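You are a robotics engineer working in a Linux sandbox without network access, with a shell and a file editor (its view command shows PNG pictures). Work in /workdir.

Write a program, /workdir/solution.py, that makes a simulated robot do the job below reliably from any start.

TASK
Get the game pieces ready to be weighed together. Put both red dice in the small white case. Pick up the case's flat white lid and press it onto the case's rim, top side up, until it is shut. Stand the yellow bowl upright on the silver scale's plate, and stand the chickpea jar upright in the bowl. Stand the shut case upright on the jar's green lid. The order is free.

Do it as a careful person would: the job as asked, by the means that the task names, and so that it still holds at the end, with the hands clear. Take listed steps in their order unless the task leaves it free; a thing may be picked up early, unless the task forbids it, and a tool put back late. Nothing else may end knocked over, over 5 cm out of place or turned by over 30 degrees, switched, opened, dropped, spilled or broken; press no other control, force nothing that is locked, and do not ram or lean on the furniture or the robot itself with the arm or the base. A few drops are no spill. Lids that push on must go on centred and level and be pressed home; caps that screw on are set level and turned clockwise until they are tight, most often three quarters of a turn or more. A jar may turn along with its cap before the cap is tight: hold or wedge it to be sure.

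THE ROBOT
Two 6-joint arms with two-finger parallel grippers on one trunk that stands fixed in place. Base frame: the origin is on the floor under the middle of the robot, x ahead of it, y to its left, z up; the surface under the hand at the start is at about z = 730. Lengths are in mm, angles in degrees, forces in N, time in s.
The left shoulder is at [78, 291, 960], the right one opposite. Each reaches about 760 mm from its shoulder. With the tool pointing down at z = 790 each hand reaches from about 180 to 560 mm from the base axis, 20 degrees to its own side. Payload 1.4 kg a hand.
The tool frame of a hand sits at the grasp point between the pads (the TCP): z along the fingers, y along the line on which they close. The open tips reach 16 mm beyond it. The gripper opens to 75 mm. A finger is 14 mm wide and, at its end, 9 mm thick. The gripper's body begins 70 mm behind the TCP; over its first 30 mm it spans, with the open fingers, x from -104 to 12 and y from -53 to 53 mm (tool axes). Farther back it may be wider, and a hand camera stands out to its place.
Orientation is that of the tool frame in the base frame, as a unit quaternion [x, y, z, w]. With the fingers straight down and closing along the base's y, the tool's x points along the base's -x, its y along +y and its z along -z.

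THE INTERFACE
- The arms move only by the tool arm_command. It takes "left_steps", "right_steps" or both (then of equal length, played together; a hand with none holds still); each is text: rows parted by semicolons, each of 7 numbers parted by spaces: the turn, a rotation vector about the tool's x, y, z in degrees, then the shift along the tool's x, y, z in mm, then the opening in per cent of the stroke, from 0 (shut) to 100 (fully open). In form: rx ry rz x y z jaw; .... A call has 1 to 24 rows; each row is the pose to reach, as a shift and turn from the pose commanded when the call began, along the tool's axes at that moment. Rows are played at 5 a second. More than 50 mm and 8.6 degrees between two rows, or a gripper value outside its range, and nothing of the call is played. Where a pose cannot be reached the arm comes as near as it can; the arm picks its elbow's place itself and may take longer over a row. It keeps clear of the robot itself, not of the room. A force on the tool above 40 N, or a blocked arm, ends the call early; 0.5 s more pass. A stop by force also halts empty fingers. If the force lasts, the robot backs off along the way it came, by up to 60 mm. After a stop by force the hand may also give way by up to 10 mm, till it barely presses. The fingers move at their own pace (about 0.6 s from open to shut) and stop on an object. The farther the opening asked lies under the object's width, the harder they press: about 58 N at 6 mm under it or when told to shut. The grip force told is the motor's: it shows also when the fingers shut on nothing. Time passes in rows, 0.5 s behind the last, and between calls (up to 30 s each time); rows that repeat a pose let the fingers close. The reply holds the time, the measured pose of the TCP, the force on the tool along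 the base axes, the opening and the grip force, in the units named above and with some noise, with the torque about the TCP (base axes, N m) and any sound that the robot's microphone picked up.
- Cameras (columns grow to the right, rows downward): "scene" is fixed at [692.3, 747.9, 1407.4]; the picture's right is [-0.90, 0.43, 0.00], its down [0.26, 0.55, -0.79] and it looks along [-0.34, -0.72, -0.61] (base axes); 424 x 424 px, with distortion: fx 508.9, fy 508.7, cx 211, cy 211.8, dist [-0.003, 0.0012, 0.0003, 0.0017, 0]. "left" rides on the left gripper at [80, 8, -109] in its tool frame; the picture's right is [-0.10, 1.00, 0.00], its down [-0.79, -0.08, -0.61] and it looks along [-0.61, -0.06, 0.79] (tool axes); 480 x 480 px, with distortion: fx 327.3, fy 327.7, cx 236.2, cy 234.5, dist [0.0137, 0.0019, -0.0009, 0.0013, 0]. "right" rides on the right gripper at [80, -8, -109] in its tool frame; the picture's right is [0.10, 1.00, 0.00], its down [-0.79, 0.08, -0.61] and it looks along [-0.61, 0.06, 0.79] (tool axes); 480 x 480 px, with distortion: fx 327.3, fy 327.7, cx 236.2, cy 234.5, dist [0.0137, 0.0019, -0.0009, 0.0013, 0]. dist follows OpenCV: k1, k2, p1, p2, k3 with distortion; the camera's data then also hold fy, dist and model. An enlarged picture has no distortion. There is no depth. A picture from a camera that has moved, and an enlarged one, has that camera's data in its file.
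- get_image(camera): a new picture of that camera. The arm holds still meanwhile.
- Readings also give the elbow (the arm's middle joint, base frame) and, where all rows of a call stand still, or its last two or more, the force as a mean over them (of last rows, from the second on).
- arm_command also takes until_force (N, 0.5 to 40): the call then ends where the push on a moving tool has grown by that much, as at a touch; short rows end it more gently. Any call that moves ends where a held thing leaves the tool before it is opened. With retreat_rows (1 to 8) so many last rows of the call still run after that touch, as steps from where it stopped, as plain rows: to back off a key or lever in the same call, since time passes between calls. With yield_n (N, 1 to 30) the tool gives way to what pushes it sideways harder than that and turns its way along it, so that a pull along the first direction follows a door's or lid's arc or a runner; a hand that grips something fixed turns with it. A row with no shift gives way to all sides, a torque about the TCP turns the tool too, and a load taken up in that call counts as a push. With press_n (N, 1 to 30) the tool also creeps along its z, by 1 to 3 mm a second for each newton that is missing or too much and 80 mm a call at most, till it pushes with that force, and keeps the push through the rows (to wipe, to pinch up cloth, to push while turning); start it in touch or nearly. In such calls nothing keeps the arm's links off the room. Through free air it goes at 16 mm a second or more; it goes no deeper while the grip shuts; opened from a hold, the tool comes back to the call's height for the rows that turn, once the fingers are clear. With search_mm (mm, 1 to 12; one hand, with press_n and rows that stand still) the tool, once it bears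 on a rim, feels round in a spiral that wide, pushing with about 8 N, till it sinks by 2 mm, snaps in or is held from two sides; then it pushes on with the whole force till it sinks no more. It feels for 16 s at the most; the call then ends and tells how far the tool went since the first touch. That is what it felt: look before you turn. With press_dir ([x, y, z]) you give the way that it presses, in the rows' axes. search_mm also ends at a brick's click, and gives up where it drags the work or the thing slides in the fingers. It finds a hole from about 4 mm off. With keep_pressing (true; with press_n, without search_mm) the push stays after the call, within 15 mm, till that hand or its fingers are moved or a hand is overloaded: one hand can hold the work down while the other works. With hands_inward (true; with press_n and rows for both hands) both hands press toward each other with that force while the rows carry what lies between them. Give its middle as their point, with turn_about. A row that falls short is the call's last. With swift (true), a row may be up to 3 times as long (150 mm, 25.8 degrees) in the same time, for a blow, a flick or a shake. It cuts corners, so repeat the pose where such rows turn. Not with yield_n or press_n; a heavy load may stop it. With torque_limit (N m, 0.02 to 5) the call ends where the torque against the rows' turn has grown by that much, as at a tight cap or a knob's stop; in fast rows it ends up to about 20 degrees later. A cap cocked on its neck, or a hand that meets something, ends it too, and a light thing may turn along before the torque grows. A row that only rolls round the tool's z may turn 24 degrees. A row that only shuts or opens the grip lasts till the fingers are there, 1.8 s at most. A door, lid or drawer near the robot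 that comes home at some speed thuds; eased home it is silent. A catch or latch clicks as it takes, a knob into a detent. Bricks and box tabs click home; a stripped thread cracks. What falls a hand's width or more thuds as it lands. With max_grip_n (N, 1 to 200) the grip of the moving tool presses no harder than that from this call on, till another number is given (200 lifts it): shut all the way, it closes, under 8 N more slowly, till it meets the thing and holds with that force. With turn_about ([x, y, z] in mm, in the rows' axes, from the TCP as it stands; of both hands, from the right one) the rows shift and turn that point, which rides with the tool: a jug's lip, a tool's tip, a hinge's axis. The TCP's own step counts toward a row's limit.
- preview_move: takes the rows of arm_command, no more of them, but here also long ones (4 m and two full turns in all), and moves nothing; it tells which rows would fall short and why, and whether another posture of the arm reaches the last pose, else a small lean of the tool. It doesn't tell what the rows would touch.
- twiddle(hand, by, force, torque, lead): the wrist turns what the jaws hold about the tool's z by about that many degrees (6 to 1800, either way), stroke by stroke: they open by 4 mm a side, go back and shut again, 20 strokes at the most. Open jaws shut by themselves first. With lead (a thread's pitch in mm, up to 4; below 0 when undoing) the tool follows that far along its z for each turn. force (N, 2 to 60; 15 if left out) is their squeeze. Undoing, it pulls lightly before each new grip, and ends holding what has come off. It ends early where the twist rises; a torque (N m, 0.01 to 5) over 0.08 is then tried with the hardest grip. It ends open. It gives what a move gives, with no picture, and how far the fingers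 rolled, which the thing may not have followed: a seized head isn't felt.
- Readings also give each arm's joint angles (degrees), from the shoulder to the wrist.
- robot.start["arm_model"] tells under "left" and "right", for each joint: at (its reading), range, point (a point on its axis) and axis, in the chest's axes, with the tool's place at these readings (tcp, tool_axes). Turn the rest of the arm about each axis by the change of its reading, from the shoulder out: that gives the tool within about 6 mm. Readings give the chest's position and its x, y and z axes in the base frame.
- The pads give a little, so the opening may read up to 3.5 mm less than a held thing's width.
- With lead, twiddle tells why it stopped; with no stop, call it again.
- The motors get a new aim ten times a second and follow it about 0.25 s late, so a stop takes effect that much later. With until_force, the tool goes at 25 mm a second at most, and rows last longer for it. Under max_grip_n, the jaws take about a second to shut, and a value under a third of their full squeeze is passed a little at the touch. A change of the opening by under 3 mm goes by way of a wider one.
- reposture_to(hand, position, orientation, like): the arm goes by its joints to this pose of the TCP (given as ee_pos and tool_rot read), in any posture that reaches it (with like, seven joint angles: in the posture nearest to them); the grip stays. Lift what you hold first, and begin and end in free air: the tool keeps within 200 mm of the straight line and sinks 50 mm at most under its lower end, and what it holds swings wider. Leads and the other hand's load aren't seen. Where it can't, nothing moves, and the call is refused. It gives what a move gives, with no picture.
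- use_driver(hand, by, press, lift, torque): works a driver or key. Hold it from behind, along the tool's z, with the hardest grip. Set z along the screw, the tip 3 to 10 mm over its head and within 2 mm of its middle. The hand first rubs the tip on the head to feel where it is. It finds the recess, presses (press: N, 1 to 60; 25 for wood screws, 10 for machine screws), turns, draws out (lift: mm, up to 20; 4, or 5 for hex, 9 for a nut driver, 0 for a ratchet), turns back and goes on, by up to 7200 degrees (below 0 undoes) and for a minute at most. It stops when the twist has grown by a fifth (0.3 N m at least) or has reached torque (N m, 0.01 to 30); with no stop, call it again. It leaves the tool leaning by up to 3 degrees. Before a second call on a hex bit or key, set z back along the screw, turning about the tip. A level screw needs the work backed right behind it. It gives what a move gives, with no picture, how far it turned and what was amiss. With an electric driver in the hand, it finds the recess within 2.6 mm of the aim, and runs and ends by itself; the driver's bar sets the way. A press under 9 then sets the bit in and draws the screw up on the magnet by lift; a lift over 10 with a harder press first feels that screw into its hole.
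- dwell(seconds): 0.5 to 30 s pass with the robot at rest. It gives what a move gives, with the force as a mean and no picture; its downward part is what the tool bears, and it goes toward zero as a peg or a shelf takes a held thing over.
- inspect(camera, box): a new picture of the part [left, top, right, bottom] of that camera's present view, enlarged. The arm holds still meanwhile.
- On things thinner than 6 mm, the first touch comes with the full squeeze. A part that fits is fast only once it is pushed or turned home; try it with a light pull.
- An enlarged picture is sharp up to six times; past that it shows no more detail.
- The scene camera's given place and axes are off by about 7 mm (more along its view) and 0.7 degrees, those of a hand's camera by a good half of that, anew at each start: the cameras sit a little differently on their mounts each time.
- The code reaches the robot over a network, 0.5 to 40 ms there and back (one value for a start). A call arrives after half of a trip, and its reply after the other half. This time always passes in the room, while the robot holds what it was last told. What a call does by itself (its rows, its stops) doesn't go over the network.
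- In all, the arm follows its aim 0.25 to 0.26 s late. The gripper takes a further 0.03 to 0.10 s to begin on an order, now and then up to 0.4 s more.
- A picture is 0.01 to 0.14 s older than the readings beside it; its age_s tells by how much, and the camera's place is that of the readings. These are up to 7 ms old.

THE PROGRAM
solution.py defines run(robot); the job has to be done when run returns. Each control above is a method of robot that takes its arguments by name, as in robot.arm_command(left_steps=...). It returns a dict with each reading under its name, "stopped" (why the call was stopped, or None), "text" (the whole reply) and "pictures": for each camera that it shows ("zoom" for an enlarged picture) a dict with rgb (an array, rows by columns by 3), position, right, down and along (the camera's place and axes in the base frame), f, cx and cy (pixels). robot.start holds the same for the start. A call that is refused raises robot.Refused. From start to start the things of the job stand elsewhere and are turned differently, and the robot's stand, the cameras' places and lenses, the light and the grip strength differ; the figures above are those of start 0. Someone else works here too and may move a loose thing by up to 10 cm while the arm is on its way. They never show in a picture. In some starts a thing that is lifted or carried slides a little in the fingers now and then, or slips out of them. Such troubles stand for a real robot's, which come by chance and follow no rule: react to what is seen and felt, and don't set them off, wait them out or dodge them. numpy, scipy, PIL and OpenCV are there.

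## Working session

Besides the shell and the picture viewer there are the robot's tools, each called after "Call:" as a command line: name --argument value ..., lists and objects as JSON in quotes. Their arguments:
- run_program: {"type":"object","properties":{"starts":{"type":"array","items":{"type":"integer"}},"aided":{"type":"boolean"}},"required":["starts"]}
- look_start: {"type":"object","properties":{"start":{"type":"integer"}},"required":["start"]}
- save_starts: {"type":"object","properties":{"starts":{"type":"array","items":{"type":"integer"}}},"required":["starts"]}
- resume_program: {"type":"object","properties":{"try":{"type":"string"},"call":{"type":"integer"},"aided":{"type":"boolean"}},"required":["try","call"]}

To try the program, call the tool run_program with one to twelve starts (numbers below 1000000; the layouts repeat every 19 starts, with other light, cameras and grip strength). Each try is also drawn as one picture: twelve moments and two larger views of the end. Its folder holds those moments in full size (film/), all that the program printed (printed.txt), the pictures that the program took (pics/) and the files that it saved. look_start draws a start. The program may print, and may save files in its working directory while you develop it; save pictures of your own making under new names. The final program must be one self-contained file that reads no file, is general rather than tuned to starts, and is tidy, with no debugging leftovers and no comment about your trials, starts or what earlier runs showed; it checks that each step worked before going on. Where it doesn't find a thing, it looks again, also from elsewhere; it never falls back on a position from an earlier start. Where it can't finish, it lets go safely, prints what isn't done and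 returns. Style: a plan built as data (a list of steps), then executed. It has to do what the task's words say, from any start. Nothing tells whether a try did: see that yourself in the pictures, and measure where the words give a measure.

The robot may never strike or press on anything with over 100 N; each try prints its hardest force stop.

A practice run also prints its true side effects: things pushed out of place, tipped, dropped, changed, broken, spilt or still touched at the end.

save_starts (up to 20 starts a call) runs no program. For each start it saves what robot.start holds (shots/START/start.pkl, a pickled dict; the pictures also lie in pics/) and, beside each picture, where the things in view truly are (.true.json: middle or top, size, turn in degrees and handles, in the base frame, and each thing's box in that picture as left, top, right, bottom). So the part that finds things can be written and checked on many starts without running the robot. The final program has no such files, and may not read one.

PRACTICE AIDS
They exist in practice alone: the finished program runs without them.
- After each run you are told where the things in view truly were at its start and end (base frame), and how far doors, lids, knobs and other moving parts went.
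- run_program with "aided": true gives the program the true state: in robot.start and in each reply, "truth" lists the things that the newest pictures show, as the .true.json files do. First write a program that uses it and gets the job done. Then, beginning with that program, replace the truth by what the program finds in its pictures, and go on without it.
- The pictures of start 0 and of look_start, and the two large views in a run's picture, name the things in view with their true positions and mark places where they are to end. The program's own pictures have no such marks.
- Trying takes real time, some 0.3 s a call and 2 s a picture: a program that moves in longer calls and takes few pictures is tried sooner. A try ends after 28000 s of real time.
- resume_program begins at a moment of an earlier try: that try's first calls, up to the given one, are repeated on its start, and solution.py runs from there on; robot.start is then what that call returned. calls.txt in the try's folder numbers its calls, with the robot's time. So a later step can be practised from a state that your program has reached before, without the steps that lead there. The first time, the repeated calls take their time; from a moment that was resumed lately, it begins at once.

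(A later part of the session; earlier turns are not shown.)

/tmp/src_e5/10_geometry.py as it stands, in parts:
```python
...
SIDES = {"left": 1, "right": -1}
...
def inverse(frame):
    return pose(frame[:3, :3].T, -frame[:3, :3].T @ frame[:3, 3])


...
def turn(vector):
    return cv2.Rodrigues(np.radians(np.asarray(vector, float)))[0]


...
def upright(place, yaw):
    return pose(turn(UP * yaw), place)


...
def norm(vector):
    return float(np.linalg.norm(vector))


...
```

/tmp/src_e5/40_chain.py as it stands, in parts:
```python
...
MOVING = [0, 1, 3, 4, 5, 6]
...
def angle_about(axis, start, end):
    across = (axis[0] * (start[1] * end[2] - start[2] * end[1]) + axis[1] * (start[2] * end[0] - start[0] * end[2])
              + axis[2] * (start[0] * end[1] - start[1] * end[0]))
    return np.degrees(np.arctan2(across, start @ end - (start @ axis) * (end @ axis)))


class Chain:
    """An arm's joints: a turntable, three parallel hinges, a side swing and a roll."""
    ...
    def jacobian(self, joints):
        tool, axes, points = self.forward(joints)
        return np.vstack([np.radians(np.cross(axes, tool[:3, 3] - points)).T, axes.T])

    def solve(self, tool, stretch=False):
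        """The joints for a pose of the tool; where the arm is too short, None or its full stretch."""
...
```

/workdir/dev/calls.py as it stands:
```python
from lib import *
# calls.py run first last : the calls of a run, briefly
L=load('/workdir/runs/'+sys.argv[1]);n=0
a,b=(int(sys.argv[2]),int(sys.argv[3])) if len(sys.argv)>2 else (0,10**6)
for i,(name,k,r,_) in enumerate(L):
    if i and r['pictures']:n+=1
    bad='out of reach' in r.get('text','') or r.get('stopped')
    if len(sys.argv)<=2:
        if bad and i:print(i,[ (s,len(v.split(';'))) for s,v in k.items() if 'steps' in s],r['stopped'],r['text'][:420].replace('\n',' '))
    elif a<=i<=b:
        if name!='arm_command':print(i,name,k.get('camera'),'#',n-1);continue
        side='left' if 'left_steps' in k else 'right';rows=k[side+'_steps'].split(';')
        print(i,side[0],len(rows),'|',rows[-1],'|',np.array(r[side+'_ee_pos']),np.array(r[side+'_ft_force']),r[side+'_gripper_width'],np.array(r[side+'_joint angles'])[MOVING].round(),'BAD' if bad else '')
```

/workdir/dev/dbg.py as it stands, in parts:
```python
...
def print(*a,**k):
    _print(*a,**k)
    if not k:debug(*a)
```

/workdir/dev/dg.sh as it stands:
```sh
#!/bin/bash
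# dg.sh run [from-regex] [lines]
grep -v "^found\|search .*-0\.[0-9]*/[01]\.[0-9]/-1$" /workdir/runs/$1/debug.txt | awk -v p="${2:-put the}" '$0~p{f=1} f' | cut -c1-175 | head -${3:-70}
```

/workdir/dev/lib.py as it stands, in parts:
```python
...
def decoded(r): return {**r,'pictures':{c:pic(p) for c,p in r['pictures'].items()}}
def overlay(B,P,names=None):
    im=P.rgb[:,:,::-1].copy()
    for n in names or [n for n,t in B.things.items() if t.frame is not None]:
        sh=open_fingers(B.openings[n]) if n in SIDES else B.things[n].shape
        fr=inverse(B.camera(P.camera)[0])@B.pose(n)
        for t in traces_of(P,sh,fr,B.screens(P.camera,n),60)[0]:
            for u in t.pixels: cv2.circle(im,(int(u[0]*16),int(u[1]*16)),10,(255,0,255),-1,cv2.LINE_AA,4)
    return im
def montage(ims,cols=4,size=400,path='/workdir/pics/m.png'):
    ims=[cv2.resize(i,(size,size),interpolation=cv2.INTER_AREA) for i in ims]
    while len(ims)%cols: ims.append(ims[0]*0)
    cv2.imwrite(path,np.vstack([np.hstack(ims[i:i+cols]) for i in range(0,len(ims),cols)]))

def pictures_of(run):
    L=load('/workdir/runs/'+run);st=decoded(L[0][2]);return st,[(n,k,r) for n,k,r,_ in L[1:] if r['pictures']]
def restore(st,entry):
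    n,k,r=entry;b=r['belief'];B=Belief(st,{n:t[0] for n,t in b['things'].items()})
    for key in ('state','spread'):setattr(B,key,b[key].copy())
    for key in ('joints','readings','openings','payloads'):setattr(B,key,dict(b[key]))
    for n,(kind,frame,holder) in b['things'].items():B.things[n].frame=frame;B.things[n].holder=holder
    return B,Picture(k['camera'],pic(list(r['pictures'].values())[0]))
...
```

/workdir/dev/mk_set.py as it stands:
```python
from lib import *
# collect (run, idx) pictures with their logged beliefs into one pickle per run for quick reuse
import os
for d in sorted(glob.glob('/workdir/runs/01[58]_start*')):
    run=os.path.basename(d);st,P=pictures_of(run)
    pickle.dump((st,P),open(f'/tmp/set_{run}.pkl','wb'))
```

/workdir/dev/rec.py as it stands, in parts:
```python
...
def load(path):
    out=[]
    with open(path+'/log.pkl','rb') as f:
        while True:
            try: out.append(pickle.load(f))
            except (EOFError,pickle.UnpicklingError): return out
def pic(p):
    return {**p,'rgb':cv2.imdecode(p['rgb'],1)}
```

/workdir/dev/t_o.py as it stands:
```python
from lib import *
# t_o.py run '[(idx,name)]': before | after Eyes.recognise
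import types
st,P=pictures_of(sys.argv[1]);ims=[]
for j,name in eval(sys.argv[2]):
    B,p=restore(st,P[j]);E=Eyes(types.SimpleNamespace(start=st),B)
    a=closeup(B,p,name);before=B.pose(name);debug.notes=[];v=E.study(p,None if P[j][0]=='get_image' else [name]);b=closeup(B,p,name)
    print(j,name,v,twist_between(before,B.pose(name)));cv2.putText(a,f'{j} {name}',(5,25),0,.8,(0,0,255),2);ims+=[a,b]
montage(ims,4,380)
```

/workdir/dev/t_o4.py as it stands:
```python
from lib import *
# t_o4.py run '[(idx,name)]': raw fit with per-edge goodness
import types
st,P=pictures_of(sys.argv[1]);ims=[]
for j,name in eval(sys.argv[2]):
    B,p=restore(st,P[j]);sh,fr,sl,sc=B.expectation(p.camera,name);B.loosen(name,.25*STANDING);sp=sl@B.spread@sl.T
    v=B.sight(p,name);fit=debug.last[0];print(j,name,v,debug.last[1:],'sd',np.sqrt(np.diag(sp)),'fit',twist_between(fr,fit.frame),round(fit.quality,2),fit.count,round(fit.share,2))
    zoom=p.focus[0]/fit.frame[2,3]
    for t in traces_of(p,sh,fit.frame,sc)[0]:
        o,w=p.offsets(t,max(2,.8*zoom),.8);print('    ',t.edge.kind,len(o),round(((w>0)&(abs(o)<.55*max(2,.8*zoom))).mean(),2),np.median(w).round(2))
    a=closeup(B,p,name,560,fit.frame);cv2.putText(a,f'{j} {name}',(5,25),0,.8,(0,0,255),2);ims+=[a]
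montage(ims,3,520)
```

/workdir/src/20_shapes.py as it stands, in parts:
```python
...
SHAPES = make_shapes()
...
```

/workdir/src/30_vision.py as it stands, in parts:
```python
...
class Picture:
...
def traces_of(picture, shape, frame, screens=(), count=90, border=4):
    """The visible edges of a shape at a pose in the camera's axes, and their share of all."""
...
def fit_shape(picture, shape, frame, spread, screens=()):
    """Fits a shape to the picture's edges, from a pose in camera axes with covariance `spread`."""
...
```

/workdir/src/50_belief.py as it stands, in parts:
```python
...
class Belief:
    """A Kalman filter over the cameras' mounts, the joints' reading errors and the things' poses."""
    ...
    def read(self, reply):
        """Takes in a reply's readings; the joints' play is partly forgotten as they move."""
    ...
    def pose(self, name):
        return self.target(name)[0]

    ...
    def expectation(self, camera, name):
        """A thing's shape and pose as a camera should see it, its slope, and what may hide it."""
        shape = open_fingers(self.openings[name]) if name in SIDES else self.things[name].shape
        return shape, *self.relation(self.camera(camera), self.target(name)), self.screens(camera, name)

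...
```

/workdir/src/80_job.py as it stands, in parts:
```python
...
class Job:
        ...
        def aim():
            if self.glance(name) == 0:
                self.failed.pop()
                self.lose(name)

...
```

```bash
cd /workdir/dev; python3 calls.py 019_start48 138 176 | cut -c1-220; python3 t_o.py 019_start48 "[(55,'bowl'),(56,'bowl'),(59,'bowl'),(60,'bowl')]"
```

```text
138 r 2 | 0.01 0.49 -0.00 2.24 -0.03 3.94 0.00 | [ 403.  -160.4  811.1] [ 1.6  0.6 11.1] 40.1 [22. 36. 96. 43. 90. -0.] 
139 r 2 | 0.01 0.49 -0.00 2.25 -0.03 3.93 0.00 | [ 403.5 -161.3  810. ] [ 3.   0.6 13.3] 40.1 [22. 36. 97. 43. 90. -0.] 
140 r 6 | -0.16 -3.94 0.06 -16.63 -0.59 -26.89 0.00 | [ 403.3 -160.5  812.7] [-2.4 -0.6  1. ] 40.1 [22. 35. 97. 43. 90. -0.] 
141 r 2 | 0.00 0.00 0.00 0.00 0.00 0.00 81.33 | [ 403.6 -161.   812.7] [-2.3 -0.6  1.3] 61.0 [22. 35. 97. 43. 90. -0.] 
142 r 4 | 0.00 -0.00 -0.00 -1.53 -0.03 -17.95 81.33 | [ 399.7 -162.5  821.2] [ 0.6 -0.3 -2.7] 61.0 [22. 35. 96. 46. 90. -1.] 
143 r 3 | 0.00 -0.95 0.08 -4.09 -0.16 -7.28 81.33 | [ 403.5 -161.7  830.1] [-0.2 -0.2 -2. ] 61.0 [22. 34. 95. 47. 90. -1.] 
144 r 3 | 0.03 -0.14 -0.01 -4.38 0.37 -37.40 81.33 | [ 405.3 -159.8  867. ] [-0.4  0.8 -2.6] 61.0 [22. 31. 90. 54. 90. -0.] 
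145 get_image right # 53
146 get_image scene # 54
147 r 2 | 0.00 0.00 0.00 0.00 0.00 0.00 56.00 | [ 405.5 -159.4  867.3] [ 1.  -1.  -1.9] 42.2 [22. 31. 90. 54. 90. -0.] 
148 r 9 | 15.92 -6.07 -33.33 -159.89 -35.15 36.71 56.00 | [ 572.2 -129.7  859.2] [-13.4  -6.5  -1.4] 42.2 [ 25.  63.  38.  63. 103. -32.] 
149 get_image right # 55
150 r 4 | 2.08 -2.56 -2.52 -10.66 -13.53 24.04 56.00 | [ 593.3 -128.   835.9] [4.6 2.4 1. ] 42.2 [ 24.  67.  36.  58. 104. -36.] 
151 r 2 | -0.06 -0.29 0.19 0.92 -3.62 -2.20 56.00 | [ 596.6 -130.1  842.8] [-4.5 -2.1  0.1] 42.2 [ 24.  67.  35.  58. 104. -36.] 
152 get_image right # 56
153 inspect right # 57
154 inspect scene # 58
155 r 2 | -0.19 -0.08 0.37 4.66 3.21 3.11 56.00 | [ 590.5 -134.3  827.5] [13.2  7.  -0.7] 42.2 [ 24.  66.  40.  56. 103. -36.] 
156 r 2 | 0.45 -0.63 0.39 -2.56 -2.79 -6.62 56.00 | [ 592.3 -133.   834.6] [13.   6.6 -0.1] 42.2 [ 24.  65.  40.  55. 103. -36.] 
157 r 7 | 0.03 0.14 0.19 3.99 2.07 33.36 56.00 | [ 604.2 -137.7  815. ] [1.7 1.3 0.8] 42.2 [ 23.  68.  39.  52. 103. -36.] 
158 r 3 | -0.59 0.83 -0.27 3.26 5.77 8.88 56.00 | [ 602.  -138.2  804.3] [-13.5  -6.2   1.4] 42.2 [ 23.  69.  40.  52. 103. -36.] 
159 r 2 | -0.22 0.35 -0.18 0.87 1.62 1.94 56.00 | [ 600.9 -139.1  801.9] [-9.2 -4.2  0.7] 42.2 [ 23.  69.  39.  52. 103. -36.] 
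160 r 3 | 0.00 0.00 0.00 0.00 0.00 0.00 0.00 | [ 600.8 -138.6  801.1] [-1.2  0.1  0.8] 1.9 [ 23.  70.  39.  52. 103. -36.] 
161 r 6 | -0.01 0.00 -0.00 -3.40 -12.12 -32.57 0.00 | [ 599.  -140.   832.1] [-8.9 -3.8 -0.9] 1.9 [ 23.  68.  35.  58. 103. -37.] 
162 get_image right # 59
163 r 12 | -3.35 -11.91 -27.27 -111.49 117.07 -73.55 0.00 | [ 564.5 -108.5  824.9] [-5.2 -2.5 -4.6] 1.9 [ 27.  71.  30.  67. 101. -40.] BAD
164 get_image scene # 60
165 r 10 | 4.19 -14.45 -19.75 -111.30 57.89 -60.74 0.00 | [ 550.6 -115.7  815.7] [-8.5 -3.3 -2.1] 1.9 [ 27.  71.  32.  69. 101. -40.] BAD
166 get_image scene # 61
167 r 11 | 7.13 -15.86 -18.90 -124.02 50.17 -71.62 0.00 | [ 553.1 -104.4  836.6] [-14.7  -7.5  -4.7] 1.9 [ 28.  70.  30.  70. 101. -40.] BAD
168 get_image scene # 62
169 r 9 | 5.72 -14.08 -18.15 -116.20 50.72 -46.67 0.00 | [544.1 -79.9 837.1] [ 4.9  2.7 -0.9] 1.9 [ 31.  69.  31.  70. 101. -43.] BAD
170 get_image scene # 63
171 r 9 | 5.53 -13.62 -12.80 -97.65 24.60 -43.69 0.00 | [544.3 -58.9 847.1] [ 1.   0.9 -4.9] 1.9 [ 33.  69.  29.  69. 101. -44.] BAD
172 get_image scene # 64
173 r 6 | 4.31 -11.58 -10.35 -81.97 18.03 -30.79 0.00 | [542.3  22.6 886.7] [6.7 4.  0.7] 1.9 [ 39.  65.  30.  61.  97. -49.] 
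174 get_image right # 65
175 r 3 | -0.86 1.16 -0.83 -1.00 13.21 15.32 0.00 | [537.2  27.3 876.1] [-6.4 -6.6 -1.6] 1.9 [ 40.  65.  32.  60.  97. -49.] 
176 r 5 | -0.35 0.75 0.05 3.71 11.99 26.10 0.00 | [533.5  26.6 835.1] [ 4.7  2.9 -0.7] 1.9 [ 40.  67.  36.  55.  97. -49.] 
55 bowl {'scale': 0.0, 'bowl': np.float64(0.9090909090909091), 'jar': None, 'case': None} [ 8.97  4.43  0.    0.01 -0.01  2.92]
56 bowl {'scale': np.float64(0.5172413793103449), 'bowl': np.float64(0.8208955223880597), 'jar': None, 'case': None} [-11.64  -5.1   -0.01  -0.01   0.04   3.42]
59 bowl {'scale': np.float64(0.7108433734939759), 'bowl': np.float64(0.8490566037735849), 'jar': None, 'case': None} [-0.8  -5.19 -9.09 -1.65  0.63 -1.76]
60 bowl {'scale': np.float64(0.9298245614035088), 'bowl': np.float64(0.8072289156626506), 'jar': np.float64(0.8073394495412844), 'case': None} [-5.39  0.35  1.65 -1.01  0.57 -0.87]
```

View /workdir/runs/019_start48/film.png

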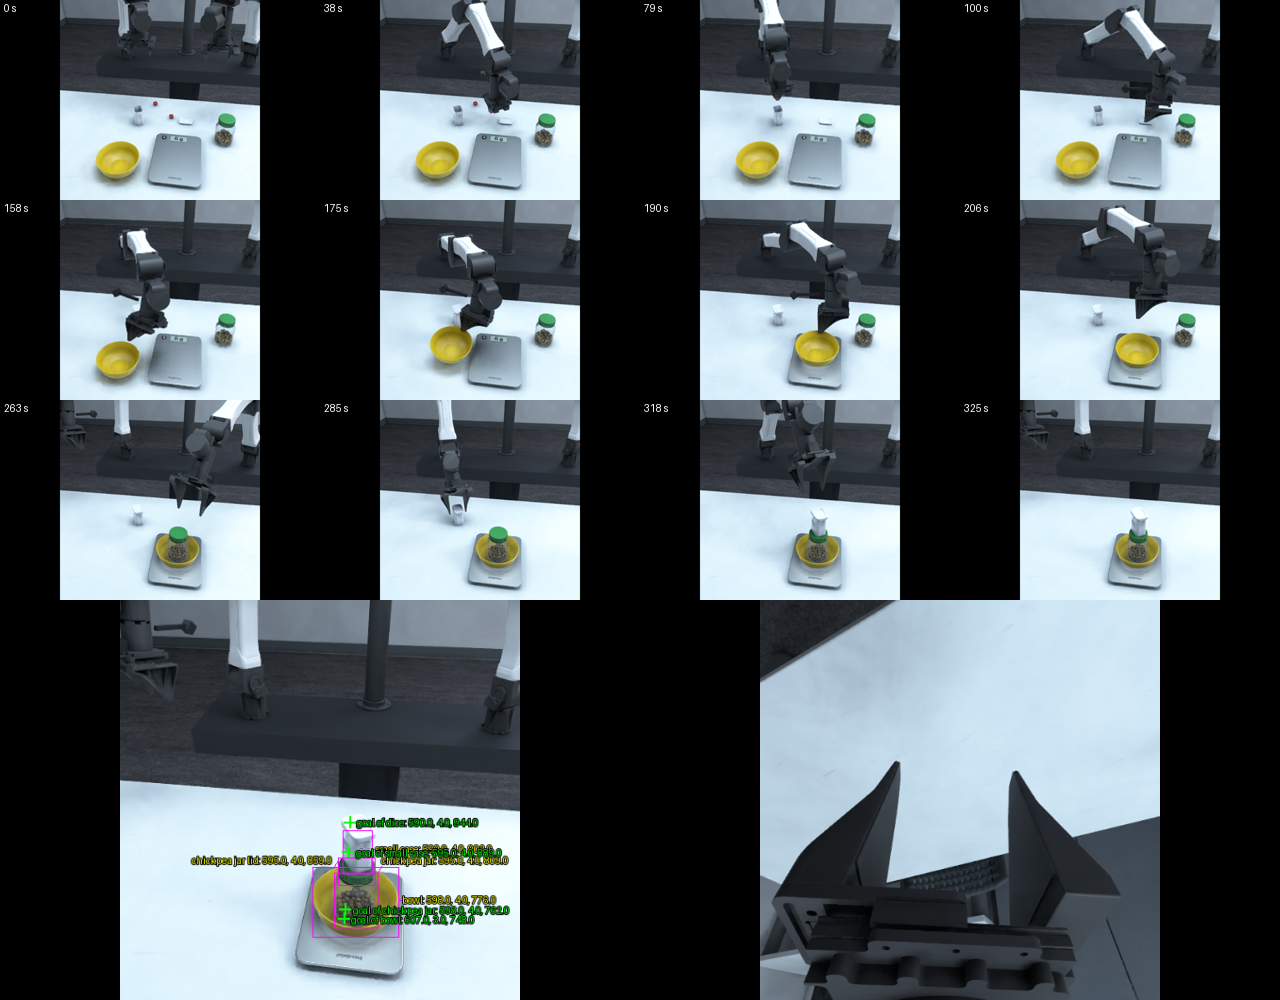

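```bash
cd /workdir/dev; cat > t_force.py <<'EOF'
from lib import *
import collections
rows=[]
for d in sorted(glob.glob('/workdir/runs/01[89]_*')):
    L=load(d);st=decoded(L[0][2]);C={s:Chain(st,s) for s in SIDES};res=[]
    for name,k,r,_ in L[1:]:
        if name!='arm_command':continue
        s='left' if 'left_steps' in k else 'right';j=np.array(r[s+'_joint angles'])[MOVING];F=np.array(r[s+'_ft_force']);T=np.array(r[s+'_torque'])
        if r[s+'_ee_pos'][2]<815:continue
        J=C[s].jacobian(j);tau=np.degrees(J[:3].T)@F/1000+J[3:].T@T
        res.append(np.r_[s=='left',j[2],np.hypot(*F[:2]),abs(tau)])
    res=np.array(res);rows.append(res)
    print(d[-7:],*[f"{'rl'[s]} tau {np.percentile(res[res[:,0]==s][:,3:],85,axis=0)} minelbow {res[res[:,0]==s][:,1].min():.0f}" for s in (0,1) if (res[:,0]==s).sum()>5])
R=np.vstack(rows)
for a,b in ((0,25),(25,30),(30,35),(35,40),(40,45),(45,50),(50,60),(60,80),(80,140)):
    m=(R[:,1]>=a)&(R[:,1]<b)
    if m.any():print(a,b,m.sum(),np.percentile(R[m,2],[50,90,100]))
c=C['left'];u,l=c.points[2]-c.points[1],c.points[3]-c.points[2];print('straight at',c.home[2]-abs(angle_about(c.axes[1],u,l)),norm(u),norm(l))
L=load('/workdir/runs/019_start48');st=decoded(L[0][2]);B=Belief(st,{})
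for i in range(148,164):
    name,k,r,_=L[i]
    if name=='arm_command':print(i,r['right_ee_pos'],r['right_joint angles'],r['right_torque'])
    elif k['camera']=='right':p=Picture('right',pic(list(r['pictures'].values())[0]));print(i,'   pic',(p.given@inverse(B.mounts['right']))[:3,3],list(r['pictures'].values())[0].get('age_s'))
print(L[163][2]['text'][:900])
EOF
python3 t_force.py
```

```text
start20 r tau [0.31 0.86 1.52 1.11 0.15 0.08] minelbow 26 l tau [0.5  1.3  1.45 1.   0.15 0.08] minelbow 44
start21 r tau [0.51 1.17 1.79 1.4  0.15 0.12] minelbow 30 l tau [0.31 1.33 1.85 1.28 0.11 0.08] minelbow 46
start22 r tau [0.37 1.   1.55 1.58 0.13 0.1 ] minelbow 20 l tau [0.38 1.21 1.71 1.4  0.13 0.08] minelbow 23
start24 r tau [0.41 1.07 1.65 1.37 0.14 0.1 ] minelbow 26 l tau [0.51 1.56 1.56 1.   0.14 0.06] minelbow 37
start27 r tau [0.32 0.94 1.65 1.06 0.15 0.07] minelbow 46
start30 r tau [0.37 1.08 1.6  1.26 0.15 0.08] minelbow 32
start31 r tau [0.47 1.13 1.79 1.53 0.2  0.07] minelbow 28 l tau [0.41 1.26 1.41 0.95 0.13 0.07] minelbow 39
start32 r tau [0.57 1.55 1.68 1.62 0.18 0.18] minelbow 18 l tau [0.41 1.1  1.65 1.34 0.13 0.05] minelbow 36
start33 r tau [0.41 3.81 2.08 0.84 0.16 0.09] minelbow 49 l tau [0.52 0.85 1.33 0.86 0.19 0.07] minelbow 63
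start34 r tau [0.38 0.8  1.71 1.21 0.12 0.07] minelbow 30 l tau [0.38 1.77 2.1  1.37 0.16 0.1 ] minelbow 35
start35 r tau [0.32 0.81 1.34 0.95 0.16 0.09] minelbow 46 l tau [0.41 2.73 2.39 1.78 0.2  0.13] minelbow 17
start36 r tau [0.41 1.01 1.75 1.54 0.16 0.1 ] minelbow 20 l tau [0.44 1.34 1.44 0.95 0.15 0.07] minelbow 40
start40 r tau [0.4  0.8  1.36 0.85 0.18 0.08] minelbow 28 l tau [0.27 1.07 1.46 1.06 0.14 0.07] minelbow 49
start41 r tau [0.46 1.24 1.6  1.19 0.13 0.1 ] minelbow 25 l tau [0.4  1.26 1.67 1.33 0.16 0.08] minelbow 36
start42 r tau [0.41 1.11 2.14 1.89 0.18 0.17] minelbow 34 l tau [0.46 1.76 1.74 1.34 0.16 0.09] minelbow 41
start43 r tau [0.35 1.11 1.44 1.24 0.14 0.08] minelbow 20 l tau [0.58 1.61 1.73 1.02 0.17 0.07] minelbow 41
start44 r tau [0.42 1.26 1.36 1.02 0.14 0.07] minelbow 42 l tau [0.42 0.67 1.27 0.84 0.17 0.07] minelbow 70
start45 r tau [0.42 1.1  1.74 1.47 0.15 0.09] minelbow 43 l tau [0.38 1.67 1.82 1.32 0.17 0.08] minelbow 48
start46 r tau [0.35 0.91 1.53 1.22 0.13 0.06] minelbow 48
start47 r tau [0.4  0.65 1.03 0.82 0.17 0.1 ] minelbow 60
start48 r tau [0.49 1.46 2.21 2.02 0.19 0.16] minelbow 29 l tau [0.42 1.16 1.47 0.99 0.15 0.06] minelbow 35
start49 r tau [0.45 1.19 1.74 1.57 0.14 0.08] minelbow 25
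start52 r tau [0.44 1.45 1.73 1.23 0.13 0.07] minelbow 32 l tau [0.34 0.84 1.31 0.75 0.12 0.07] minelbow 63
start54 r tau [0.35 1.08 1.6  1.39 0.12 0.08] minelbow 35 l tau [0.37 1.53 1.69 1.19 0.18 0.11] minelbow 44
0 25 24 [ 6.04 10.79 12.92]
25 30 52 [ 7.   10.96 16.5 ]
30 35 76 [ 6.43  9.79 17.36]
35 40 88 [ 5.64 13.07 16.15]
40 45 104 [ 4.01  9.59 15.28]
45 50 131 [ 4.47  9.48 17.39]
50 60 793 [ 3.34  7.74 16.28]
60 80 722 [ 3.16  6.77 14.48]
80 140 1220 [ 1.6   4.48 11.85]
straight at 13.749187038038741 263.9678200084245 252.2860677881361
148 [572.2, -129.7, 859.2] [24.8, 63.2, 0.0, 37.8, 62.7, 103.2, -31.9] [0.07, -0.04, -0.02]
149    pic [ 572.32 -129.23  859.3 ] 0.133
150 [593.3, -128.0, 835.9] [24.4, 67.3, 0.0, 35.7, 58.0, 103.5, -35.7] [0.01, 0.03, 0.0]
151 [596.6, -130.1, 842.8] [24.1, 67.0, 0.0, 35.0, 58.3, 103.5, -36.0] [0.05, -0.05, -0.04]
152    pic [ 596.63 -129.51  843.24] 0.129
153    pic [ 596.63 -129.53  843.13] 0.11
155 [590.5, -134.3, 827.5] [23.9, 66.1, 0.0, 39.9, 55.7, 103.2, -36.1] [-0.02, 0.07, -0.06]
156 [592.3, -133.0, 834.6] [23.9, 65.3, 0.0, 40.1, 55.4, 103.2, -36.0] [-0.03, 0.04, -0.03]
157 [604.2, -137.7, 815.0] [23.0, 68.1, 0.0, 39.2, 52.2, 103.1, -36.5] [-0.04, 0.01, -0.03]
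158 [602.0, -138.2, 804.3] [23.0, 69.1, 0.0, 39.5, 51.8, 103.1, -36.5] [-0.04, -0.09, -0.02]
159 [600.9, -139.1, 801.9] [23.0, 69.4, 0.0, 39.3, 52.0, 103.0, -36.5] [-0.01, -0.04, -0.04]
160 [600.8, -138.6, 801.1] [23.0, 69.6, 0.0, 39.1, 52.1, 103.0, -36.5] [0.0, 0.05, -0.03]
161 [599.0, -140.0, 832.1] [23.0, 67.9, 0.0, 35.3, 57.6, 102.9, -36.6] [0.01, -0.1, -0.04]
162    pic [ 599.03 -139.01  832.63] 0.125
163 [564.5, -108.5, 824.9] [27.2, 71.0, 0.0, 29.9, 67.2, 101.1, -40.0] [0.01, 0.16, 0.08]
time: 170.6
left_ee_pos: [261.8, 443.8, 1000.8]
left_tool_rot: [-0.265, 0.959, 0.014, 0.098]
left_ft_force: [0.5, -0.9, 0.6]
left_torque: [-0.01, -0.01, 0.01]
left_gripper_width: 75.0
left_gripper_force: 0.1
left_joint angles: [-36.3, -5.8, 0.0, 104.5, 70.2, 87.5, -5.1]
left_elbow: [51.6, 296.7, 1223.7]
right_ee_pos: [564.5, -108.5, 824.9]
right_tool_rot: [-0.539, 0.83, -0.107, 0.092]
right_ft_force: [-5.2, -2.5, -4.6]
right_torque: [0.01, 0.16, 0.08]
right_gripper_width: 1.9
right_gripper_force: 52.0
right_joint angles: [27.2, 71.0, 0.0, 29.9, 67.2, 101.1, -40.0]
right_elbow: [301.4, -177.7, 1044.5]
right joints allow a turn about the tool's z of: [10.0, -70.0]
chest position: [0.1, 0.1, 960.0]
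chest axes: [[1.0, 0.0001, 0.0], [-0.0001, 1.0, 0.0], [0.0, 0.0, 1.0]]
stops so far: 1, the hardest at 40 N
stopped in row 6 (right hand): the force on the tool passed its limit at 40 N (the read
```

```bash
cd /workdir/dev; cat > t_aim.py <<'EOF'
from lib import *
# t_aim.py run first last: joint angles of the commanded rows
L=load('/workdir/runs/'+sys.argv[1]);st=decoded(L[0][2]);B=Belief(st,{});aim=dict(B.readings);a,b=int(sys.argv[2]),int(sys.argv[3])
for i,(name,k,r,_) in enumerate(L):
    if name!='arm_command':continue
    s='left' if 'left_steps' in k else 'right';rows=np.array([x.split() for x in k[s+'_steps'].split(';')],float);B.read(r)
    A=[aim[s]@pose(turn(x[:3]),x[3:6]) for x in rows]
    if a<=i<=b:
        print(i,s,'now',B.joints[s],B.readings[s][:3,3],r['stopped'] and r['stopped'][:18])
        if r['stopped'] or a==b:
            for x in A:print('      ',x[:3,3].round(),B.chains[s].solve(x,True).round())
    aim[s]=B.readings[s] if r['stopped'] or 'out of reach' in r['text'] else A[-1]
EOF
python3 t_aim.py 019_start48 161 167; python3 - <<'EOF'
import sys;sys.path.insert(0,'/workdir/dev')
from rec import load
L=load('/workdir/runs/019_start48');print(L[163][2]['text'][850:1500])
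EOF
```

```text
161 right now [ 23.   67.9  35.3  57.6 102.9 -36.6] [ 599.  -140.   832.1] None
163 right now [ 27.2  71.   29.9  67.2 101.1 -40. ] [ 564.5 -108.5  824.9] stopped in row 6 (
       [ 599. -141.  849.] [ 23.  69.  29.  63. 103. -37.]
       [ 599. -142.  867.] [ 23.  73.  17.  71. 103. -37.]
       [ 594. -118.  868.] [ 25.  71.  21.  69. 102. -39.]
       [587. -94. 868.] [ 28.  70.  24.  67. 102. -40.]
       [580. -70. 869.] [ 30.  69.  26.  65. 101. -42.]
       [571. -47. 870.] [ 32.  68.  27.  64. 100. -44.]
       [561. -24. 870.] [ 35.  67.  29.  63. 100. -46.]
       [551.  -1. 871.] [ 37.  66.  30.  62.  99. -48.]
       [539.  21. 871.] [ 39.  66.  31.  61.  98. -49.]
       [539.  21. 871.] [ 39.  66.  31.  61.  98. -49.]
       [539.  21. 871.] [ 39.  66.  31.  61.  98. -49.]
       [539.  21. 871.] [ 39.  66.  31.  61.  98. -49.]
165 right now [ 27.1  71.   31.9  69.1 101.1 -40. ] [ 550.6 -115.7  815.7] stopped in row 2 (
       [ 564. -109.  844.] [ 27.  72.  23.  73. 101. -40.]
       [ 564. -109.  863.] [ 27.  73.  17.  77. 101. -40.]
       [562. -83. 865.] [ 30.  69.  25.  71. 101. -42.]
       [559. -57. 867.] [ 32.  70.  23.  71. 100. -44.]
       [555. -31. 868.] [ 34.  67.  28.  66.  99. -46.]
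       [549.  -5. 870.] [ 37.  66.  31.  62.  98. -48.]
       [542.  21. 871.] [ 39.  64.  34.  58.  97. -50.]
       [542.  21. 871.] [ 39.  64.  34.  58.  97. -50.]
       [542.  21. 871.] [ 39.  64.  34.  58.  97. -50.]
       [542.  21. 871.] [ 39.  64.  34.  58.  97. -50.]
167 right now [ 28.   69.7  29.8  70.4 100.8 -40.4] [ 553.1 -104.4  836.6] stopped in row 4 (
       [ 550. -116.  839.] [ 27.  72.  25.  75. 101. -40.]
       [ 550. -116.  862.] [ 27.  73.  17.  81. 101. -40.]
       [551. -94. 863.] [ 29.  71.  21.  77. 101. -42.]
       [551. -70. 865.] [ 31.  70.  23.  73. 101. -43.]
       [550. -47. 867.] [ 34.  69.  26.  70. 100. -45.]
       [548. -23. 868.] [ 36.  72.  19.  71. 100. -46.]
       [545.   1. 870.] [ 38.  70.  22.  67.  99. -48.]
       [541.  25. 871.] [ 40.  69.  25.  64.  98. -49.]
       [541.  25. 871.] [ 40.  69.  25.  64.  98. -49.]
       [541.  25. 871.] [ 40.  69.  25.  64.  98. -49.]
       [541.  25. 871.] [ 40.  69.  25.  64.  98. -49.]
rce on the tool passed its limit at 40 N (the readings are from after the stop); the commanded pose is now the measured one
```

```bash
cd /workdir/dev; cat > t_ov.py <<'EOF'
from lib import *
# t_ov.py "[(run,idx)]": whole pictures with the logged belief
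ims=[];C={}
for run,j in eval(sys.argv[1]):
    if run not in C:C[run]=pictures_of(run)
    st,P=C[run];B,p=restore(st,P[j]);im=overlay(B,p);cv2.putText(im,f'{run[-7:]} {j}',(5,25),0,.7,(0,0,255),2);ims.append(im)
montage(ims,3,500)
EOF
python3 t_ov.py "[('019_start48',55),('019_start48',56),('019_start40',84),('019_start40',89),('019_start40',96),('019_start40',108)]"; python3 t_aim.py 019_start48 148 148
```

```text
148 right now [ 24.8  63.2  37.8  62.7 103.2 -31.9] [ 572.2 -129.7  859.2] None
       [ 431. -154.  870.] [23. 35. 83. 56. 92. -4.]
       [ 454. -149.  867.] [24. 40. 76. 58. 94. -8.]
       [ 477. -145.  864.] [ 24.  45.  68.  59.  97. -13.]
       [ 501. -141.  861.] [ 25.  50.  61.  60.  99. -17.]
       [ 524. -137.  858.] [ 25.  54.  54.  61. 101. -22.]
       [ 548. -133.  855.] [ 25.  59.  46.  62. 102. -27.]
       [ 572. -130.  852.] [ 25.  64.  37.  63. 104. -32.]
       [ 572. -130.  852.] [ 25.  64.  37.  63. 104. -32.]
       [ 572. -130.  852.] [ 25.  64.  37.  63. 104. -32.]
```

View /workdir/pics/m.png

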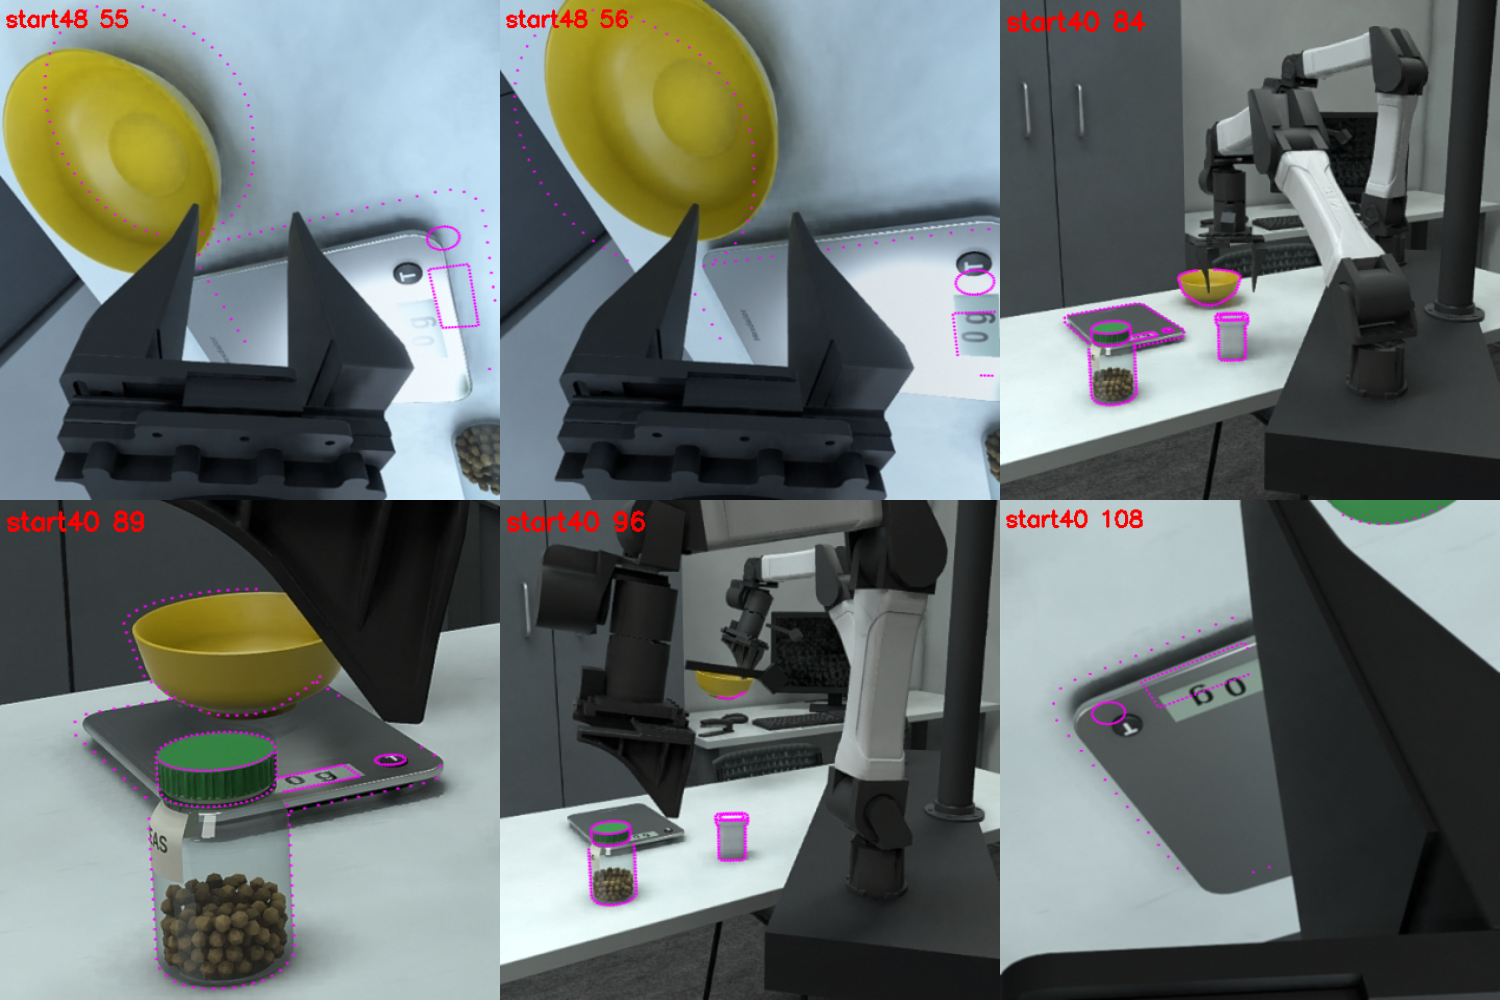

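```bash
cd /workdir/dev; sed -i "s/01\[58\]_start/01[89]_start/" mk_set.py; rm /tmp/set_015*; python3 mk_set.py; python3 t_edge2.py scale scale; python3 t_o4.py 019_start40 "[(89,'scale'),(91,'scale'),(108,'scale'),(70,'scale'),(84,'scale'),(88,'scale')]"
```

```text
scale scale
  g 0 70 good [0.23 0.65] contrast [0.0, 0.208, 0.468] off -0.04 zoom 1.0 n 31.5 q 0.8
  g 1 69 good [0.52 0.94] contrast [0.011, 0.021, 0.026] off 0.03 zoom 1.0 n 57.0 q 0.8
  g 2 65 good [0.19 0.96] contrast [0.0, 0.445, 0.664] off 0.08 zoom 1.0 n 27.0 q 0.81
  i 0 5 good [0.33 0.46] contrast [0.0, 0.0, 0.286] off -0.06 zoom 1.1 n 44.0 q 0.71
  i 1 5 good [0.66 0.93] contrast [0.008, 0.021, 0.022] off 0.22 zoom 1.1 n 58.0 q 0.71
  i 2 5 good [0.44 0.69] contrast [0.16, 0.41, 0.619] off 0.03 zoom 1.1 n 26.0 q 0.71
 scene g 0 72 good [0.91 0.96] contrast [0.217, 0.315, 0.42] off -0.03 zoom 0.5 n 90.0 q 0.93
 scene g 1 72 good [0.6  0.91] contrast [0.016, 0.021, 0.025] off 0.23 zoom 0.5 n 30.0 q 0.93
 scene g 2 70 good [0.79 1.  ] contrast [0.204, 0.477, 0.738] off 0.06 zoom 0.5 n 10.0 q 0.94
 scene i 0 35 good [0.72 0.91] contrast [0.321, 0.391, 0.537] off -0.01 zoom 1.5 n 66.0 q 0.85
 scene i 1 35 good [0.51 0.8 ] contrast [0.014, 0.024, 0.028] off 0.1 zoom 1.5 n 77.0 q 0.85
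 scene i 2 35 good [0.59 0.86] contrast [0.212, 0.57, 0.824] off 0.0 zoom 1.5 n 27.0 q 0.85
89 scale 0.0 (np.float64(0.7469879518072289), -1) sd [0.93 0.47 2.2  0.07 0.53 0.15] fit [  2.98  -1.25 -13.87  -0.3    0.21  -0.07] 0.42 55 0.69
     solid 50 0.66 0.92
     face 57 0.37 0.31
     face 23 0.22 0.87
91 scale 0.0 (np.float64(0.7349397590361446), -1) sd [0.99 0.47 2.2  0.07 0.63 0.17] fit [ 2.91 -0.85 -9.45 -0.2   0.75 -0.  ] 0.44 57 0.69
     solid 48 0.67 0.93
     face 57 0.44 0.32
     face 23 0.26 0.88
108 scale 0.5367647058823529 (np.float64(0.7888888888888889), np.float64(9.590720668462886)) sd [5.39 6.1  5.55 0.24 5.65 7.02] fit [11.95  9.74 14.98  0.81 -1.18 -0.26] 0.54 73 0.64
     solid 36 0.97 0.93
     face 68 0.46 0.0
     face 32 0.31 0.83
70 scale 0.5585585585585585 (np.float64(0.6071428571428571), np.float64(4.148815083424866)) sd [5.36 7.16 3.62 0.81 0.7  0.74] fit [-3.76  5.51  2.24  0.73 -1.08  0.54] 0.56 62 0.58
     solid 24 1.0 0.91
     face 76 0.5 0.34
     face 11 0.36 0.63
84 scale 0.7 (np.float64(0.8095238095238095), np.float64(6.664085413702771)) sd [0.9  0.49 2.28 0.07 0.5  0.15] fit [  1.41  -2.81 -16.17  -0.7    1.85  -0.55] 0.7 70 0.81
     solid 75 0.96 0.95
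     face 17 0.41 0.36
     face 8 0.0 0.76
88 scale 0.8986486486486487 (np.float64(0.7222222222222222), np.float64(0.8922389820944499)) sd [4.4  4.81 2.61 0.69 0.79 0.75] fit [ 0.93  0.31  1.45 -0.49  0.47  0.56] 0.9 133 0.66
     solid 41 0.76 0.88
     face 62 0.98 0.42
     face 45 1.0 0.94
```

View /workdir/pics/m.png

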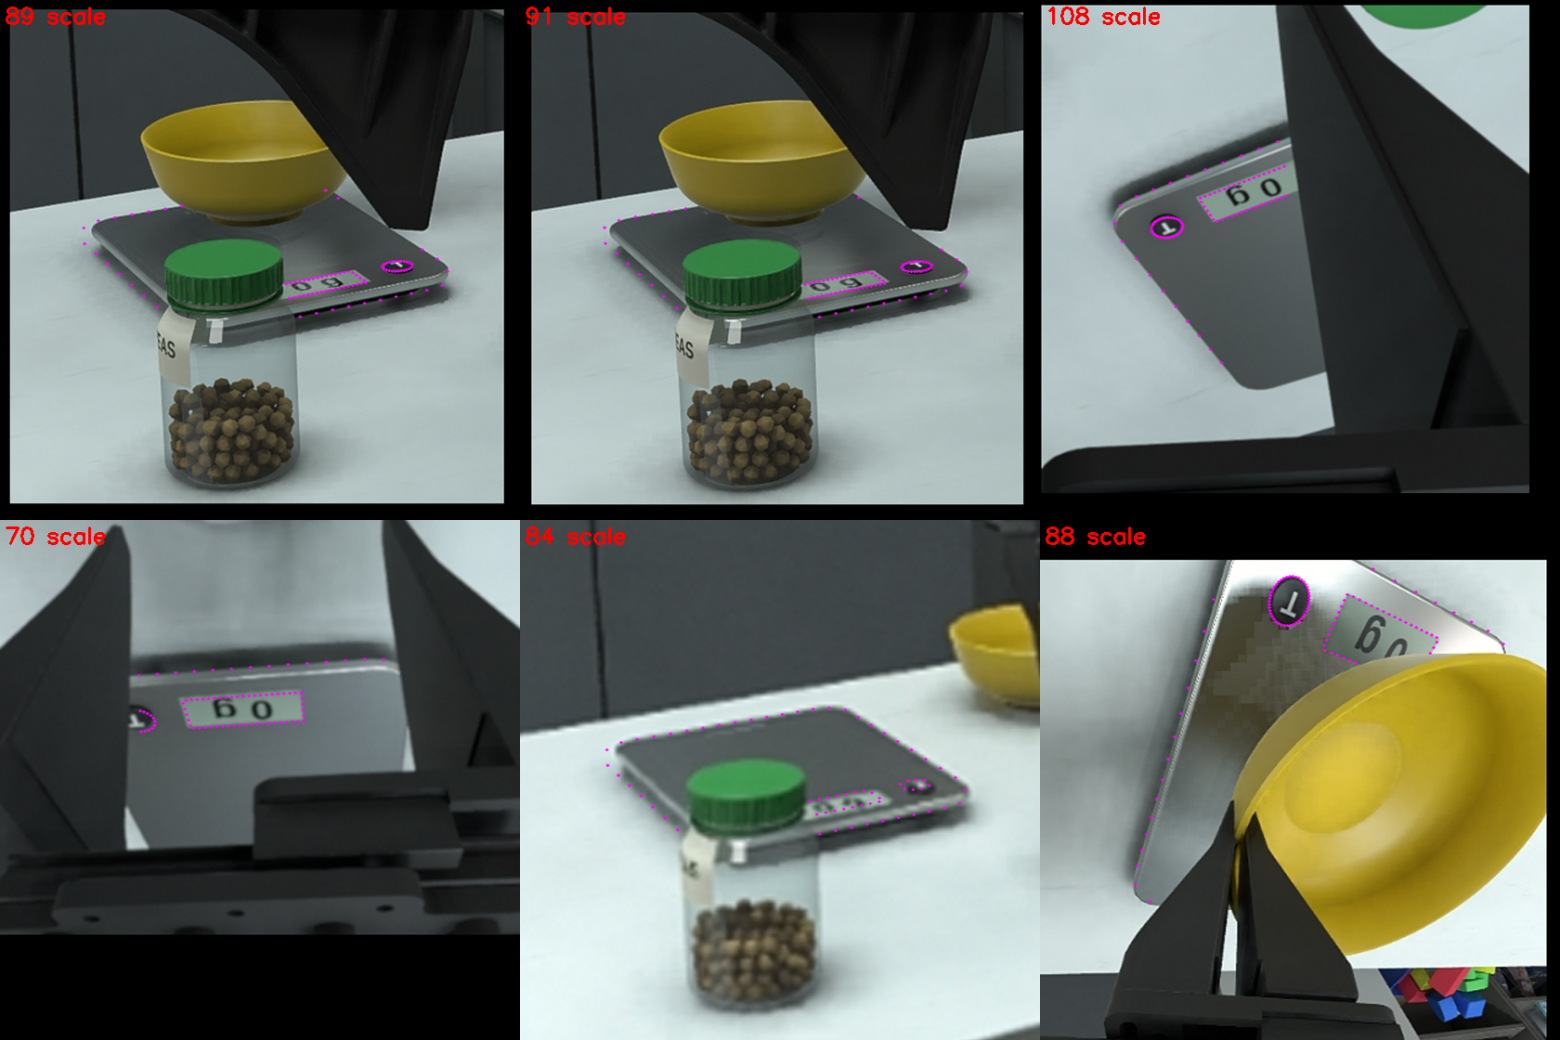

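```bash
cd /workdir/dev; cat > t_scale.py <<'EOF'
from lib import *
import collections
base=SHAPES['scale'];e=base.edges
V={'old':e,'grey0':[e[0],e[1]._replace(colour='grey',sign=0),e[2]._replace(sign=0)],'grey0b':[e[0],e[1]._replace(colour='grey',sign=0),e[2]],
   'grey0c3':[e[0]._replace(contrast=2),e[1]._replace(colour='grey',sign=0,contrast=2),e[2]._replace(sign=0,contrast=2)]}
R=collections.defaultdict(list);N=collections.Counter()
for f in sorted(glob.glob('/tmp/set_*.pkl')):
    st,P=pickle.load(open(f,'rb'))
    for j,en in enumerate(P):
        th=en[2]['belief']['things']['scale'];key=(en[1]['camera'][0]=='s',en[0][0])
        if th[1] is None or j<12 or j%3 or N[f,key]>=4:continue
        B,p=restore(st,en);sh,fr,sl,sc=B.expectation(p.camera,'scale')
        if traces_of(p,sh,fr,sc,30)[1]<.5:continue
        N[f,key]+=1;sp=sl@B.spread@sl.T+np.diag([1,1,2,.4,.4,.4])**2
        for v,edges in V.items():
            s=base._replace(edges=edges);a=fit_shape(p,s,fr,sp,sc);b=fit_shape(p,s,fr@upright([0,0,0],180),sp,sc);c=fit_shape(p,s,fr@upright([45,40,0],10),sp,sc)
            R[v,key].append([x.quality if x else 0 for x in (a,b,c)])
for k in sorted(R):
    a=np.array(R[k]);print(k,len(a),'true',np.percentile(a[:,0],[2,10,50]),'flip',np.percentile(a[:,1],[50,98]),'margin',np.percentile(a[:,0]-a[:,1],[2,10]),'moved',np.percentile(a[:,2],[50,98]))
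EOF
python3 t_scale.py; python3 calls.py 019_start40 | cut -c1-200; python3 calls.py 019_start40 350 361| cut -c1-200; ./dg.sh 019_start44 "put the" 12
```

```text
('grey0', (False, 'g')) 75 true [0.55 0.63 0.76] flip [0.86 1.  ] margin [-0.43 -0.33] moved [0.12 0.46]
('grey0', (False, 'i')) 7 true [0.66 0.66 0.75] flip [0.53 0.96] margin [-0.19 -0.02] moved [0.12 0.21]
('grey0', (True, 'g')) 65 true [0.72 0.78 0.86] flip [0.65 0.85] margin [-0.06  0.1 ] moved [0.12 0.28]
('grey0', (True, 'i')) 14 true [0.25 0.33 0.79] flip [0.43 0.61] margin [-0.08 -0.01] moved [0.14 0.3 ]
('grey0b', (False, 'g')) 75 true [0.52 0.61 0.75] flip [0.86 1.  ] margin [-0.44 -0.35] moved [0.13 0.45]
('grey0b', (False, 'i')) 7 true [0.61 0.62 0.71] flip [0.53 0.96] margin [-0.25 -0.08] moved [0.08 0.21]
('grey0b', (True, 'g')) 65 true [0.72 0.78 0.86] flip [0.65 0.81] margin [-0.02  0.09] moved [0.12 0.28]
('grey0b', (True, 'i')) 14 true [0.25 0.3  0.8 ] flip [0.42 0.57] margin [-0.06  0.04] moved [0.14 0.29]
('grey0c3', (False, 'g')) 75 true [0.55 0.62 0.75] flip [0.84 1.  ] margin [-0.43 -0.33] moved [0.1  0.51]
('grey0c3', (False, 'i')) 7 true [0.66 0.66 0.74] flip [0.52 0.96] margin [-0.23 -0.04] moved [0.06 0.15]
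('grey0c3', (True, 'g')) 65 true [0.72 0.79 0.86] flip [0.62 0.85] margin [-0.06  0.11] moved [0.07 0.26]
('grey0c3', (True, 'i')) 14 true [0.2  0.22 0.79] flip [0.41 0.56] margin [-0.08 -0.06] moved [0.1  0.25]
('old', (False, 'g')) 75 true [0.54 0.61 0.76] flip [0.86 1.  ] margin [-0.41 -0.26] moved [0.05 0.37]
('old', (False, 'i')) 7 true [0.51 0.51 0.54] flip [0.44 0.96] margin [-0.28 -0.19] moved [0.04 0.06]
('old', (True, 'g')) 65 true [0.67 0.81 0.88] flip [0.62 0.81] margin [0.03 0.09] moved [0.07 0.27]
('old', (True, 'i')) 14 true [0.24 0.26 0.81] flip [0.36 0.56] margin [0.01 0.08] moved [0.1  0.25]
334 [('right_steps', 15)] stopped in row 15 (right hand): the arm was blocked; the commanded pose is now the measured one time: 590.4 left_ee_pos: [265.4, 439.6, 999.6] left_tool_rot: [-0.245, 0.966, 
put the first die in the case
pick die 1 left [411.  -71.9 753.2  76.1   0.   60.    0. ]
   #10 l die 1+1.00/1.0/1
   #11 l die 1+0.94/1.0/6
   #12 l die 1+1.00/1.0/1
   #13 l die 1+0.92/1.0/2
  at grasp [-3.6  1.7 -5.3  0.4  0.4 -0.3] [2.2 1.1 5.6]
   TRUTH die 1 [190, -87, 738] yaw -41 tilt 0 err [-5.2 -3.2  0. ]
   touch 10.5
  width 20.8
   #14 l die 1+1.00/0.9/1
   #15 l die 1+1.00/0.9/1
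```

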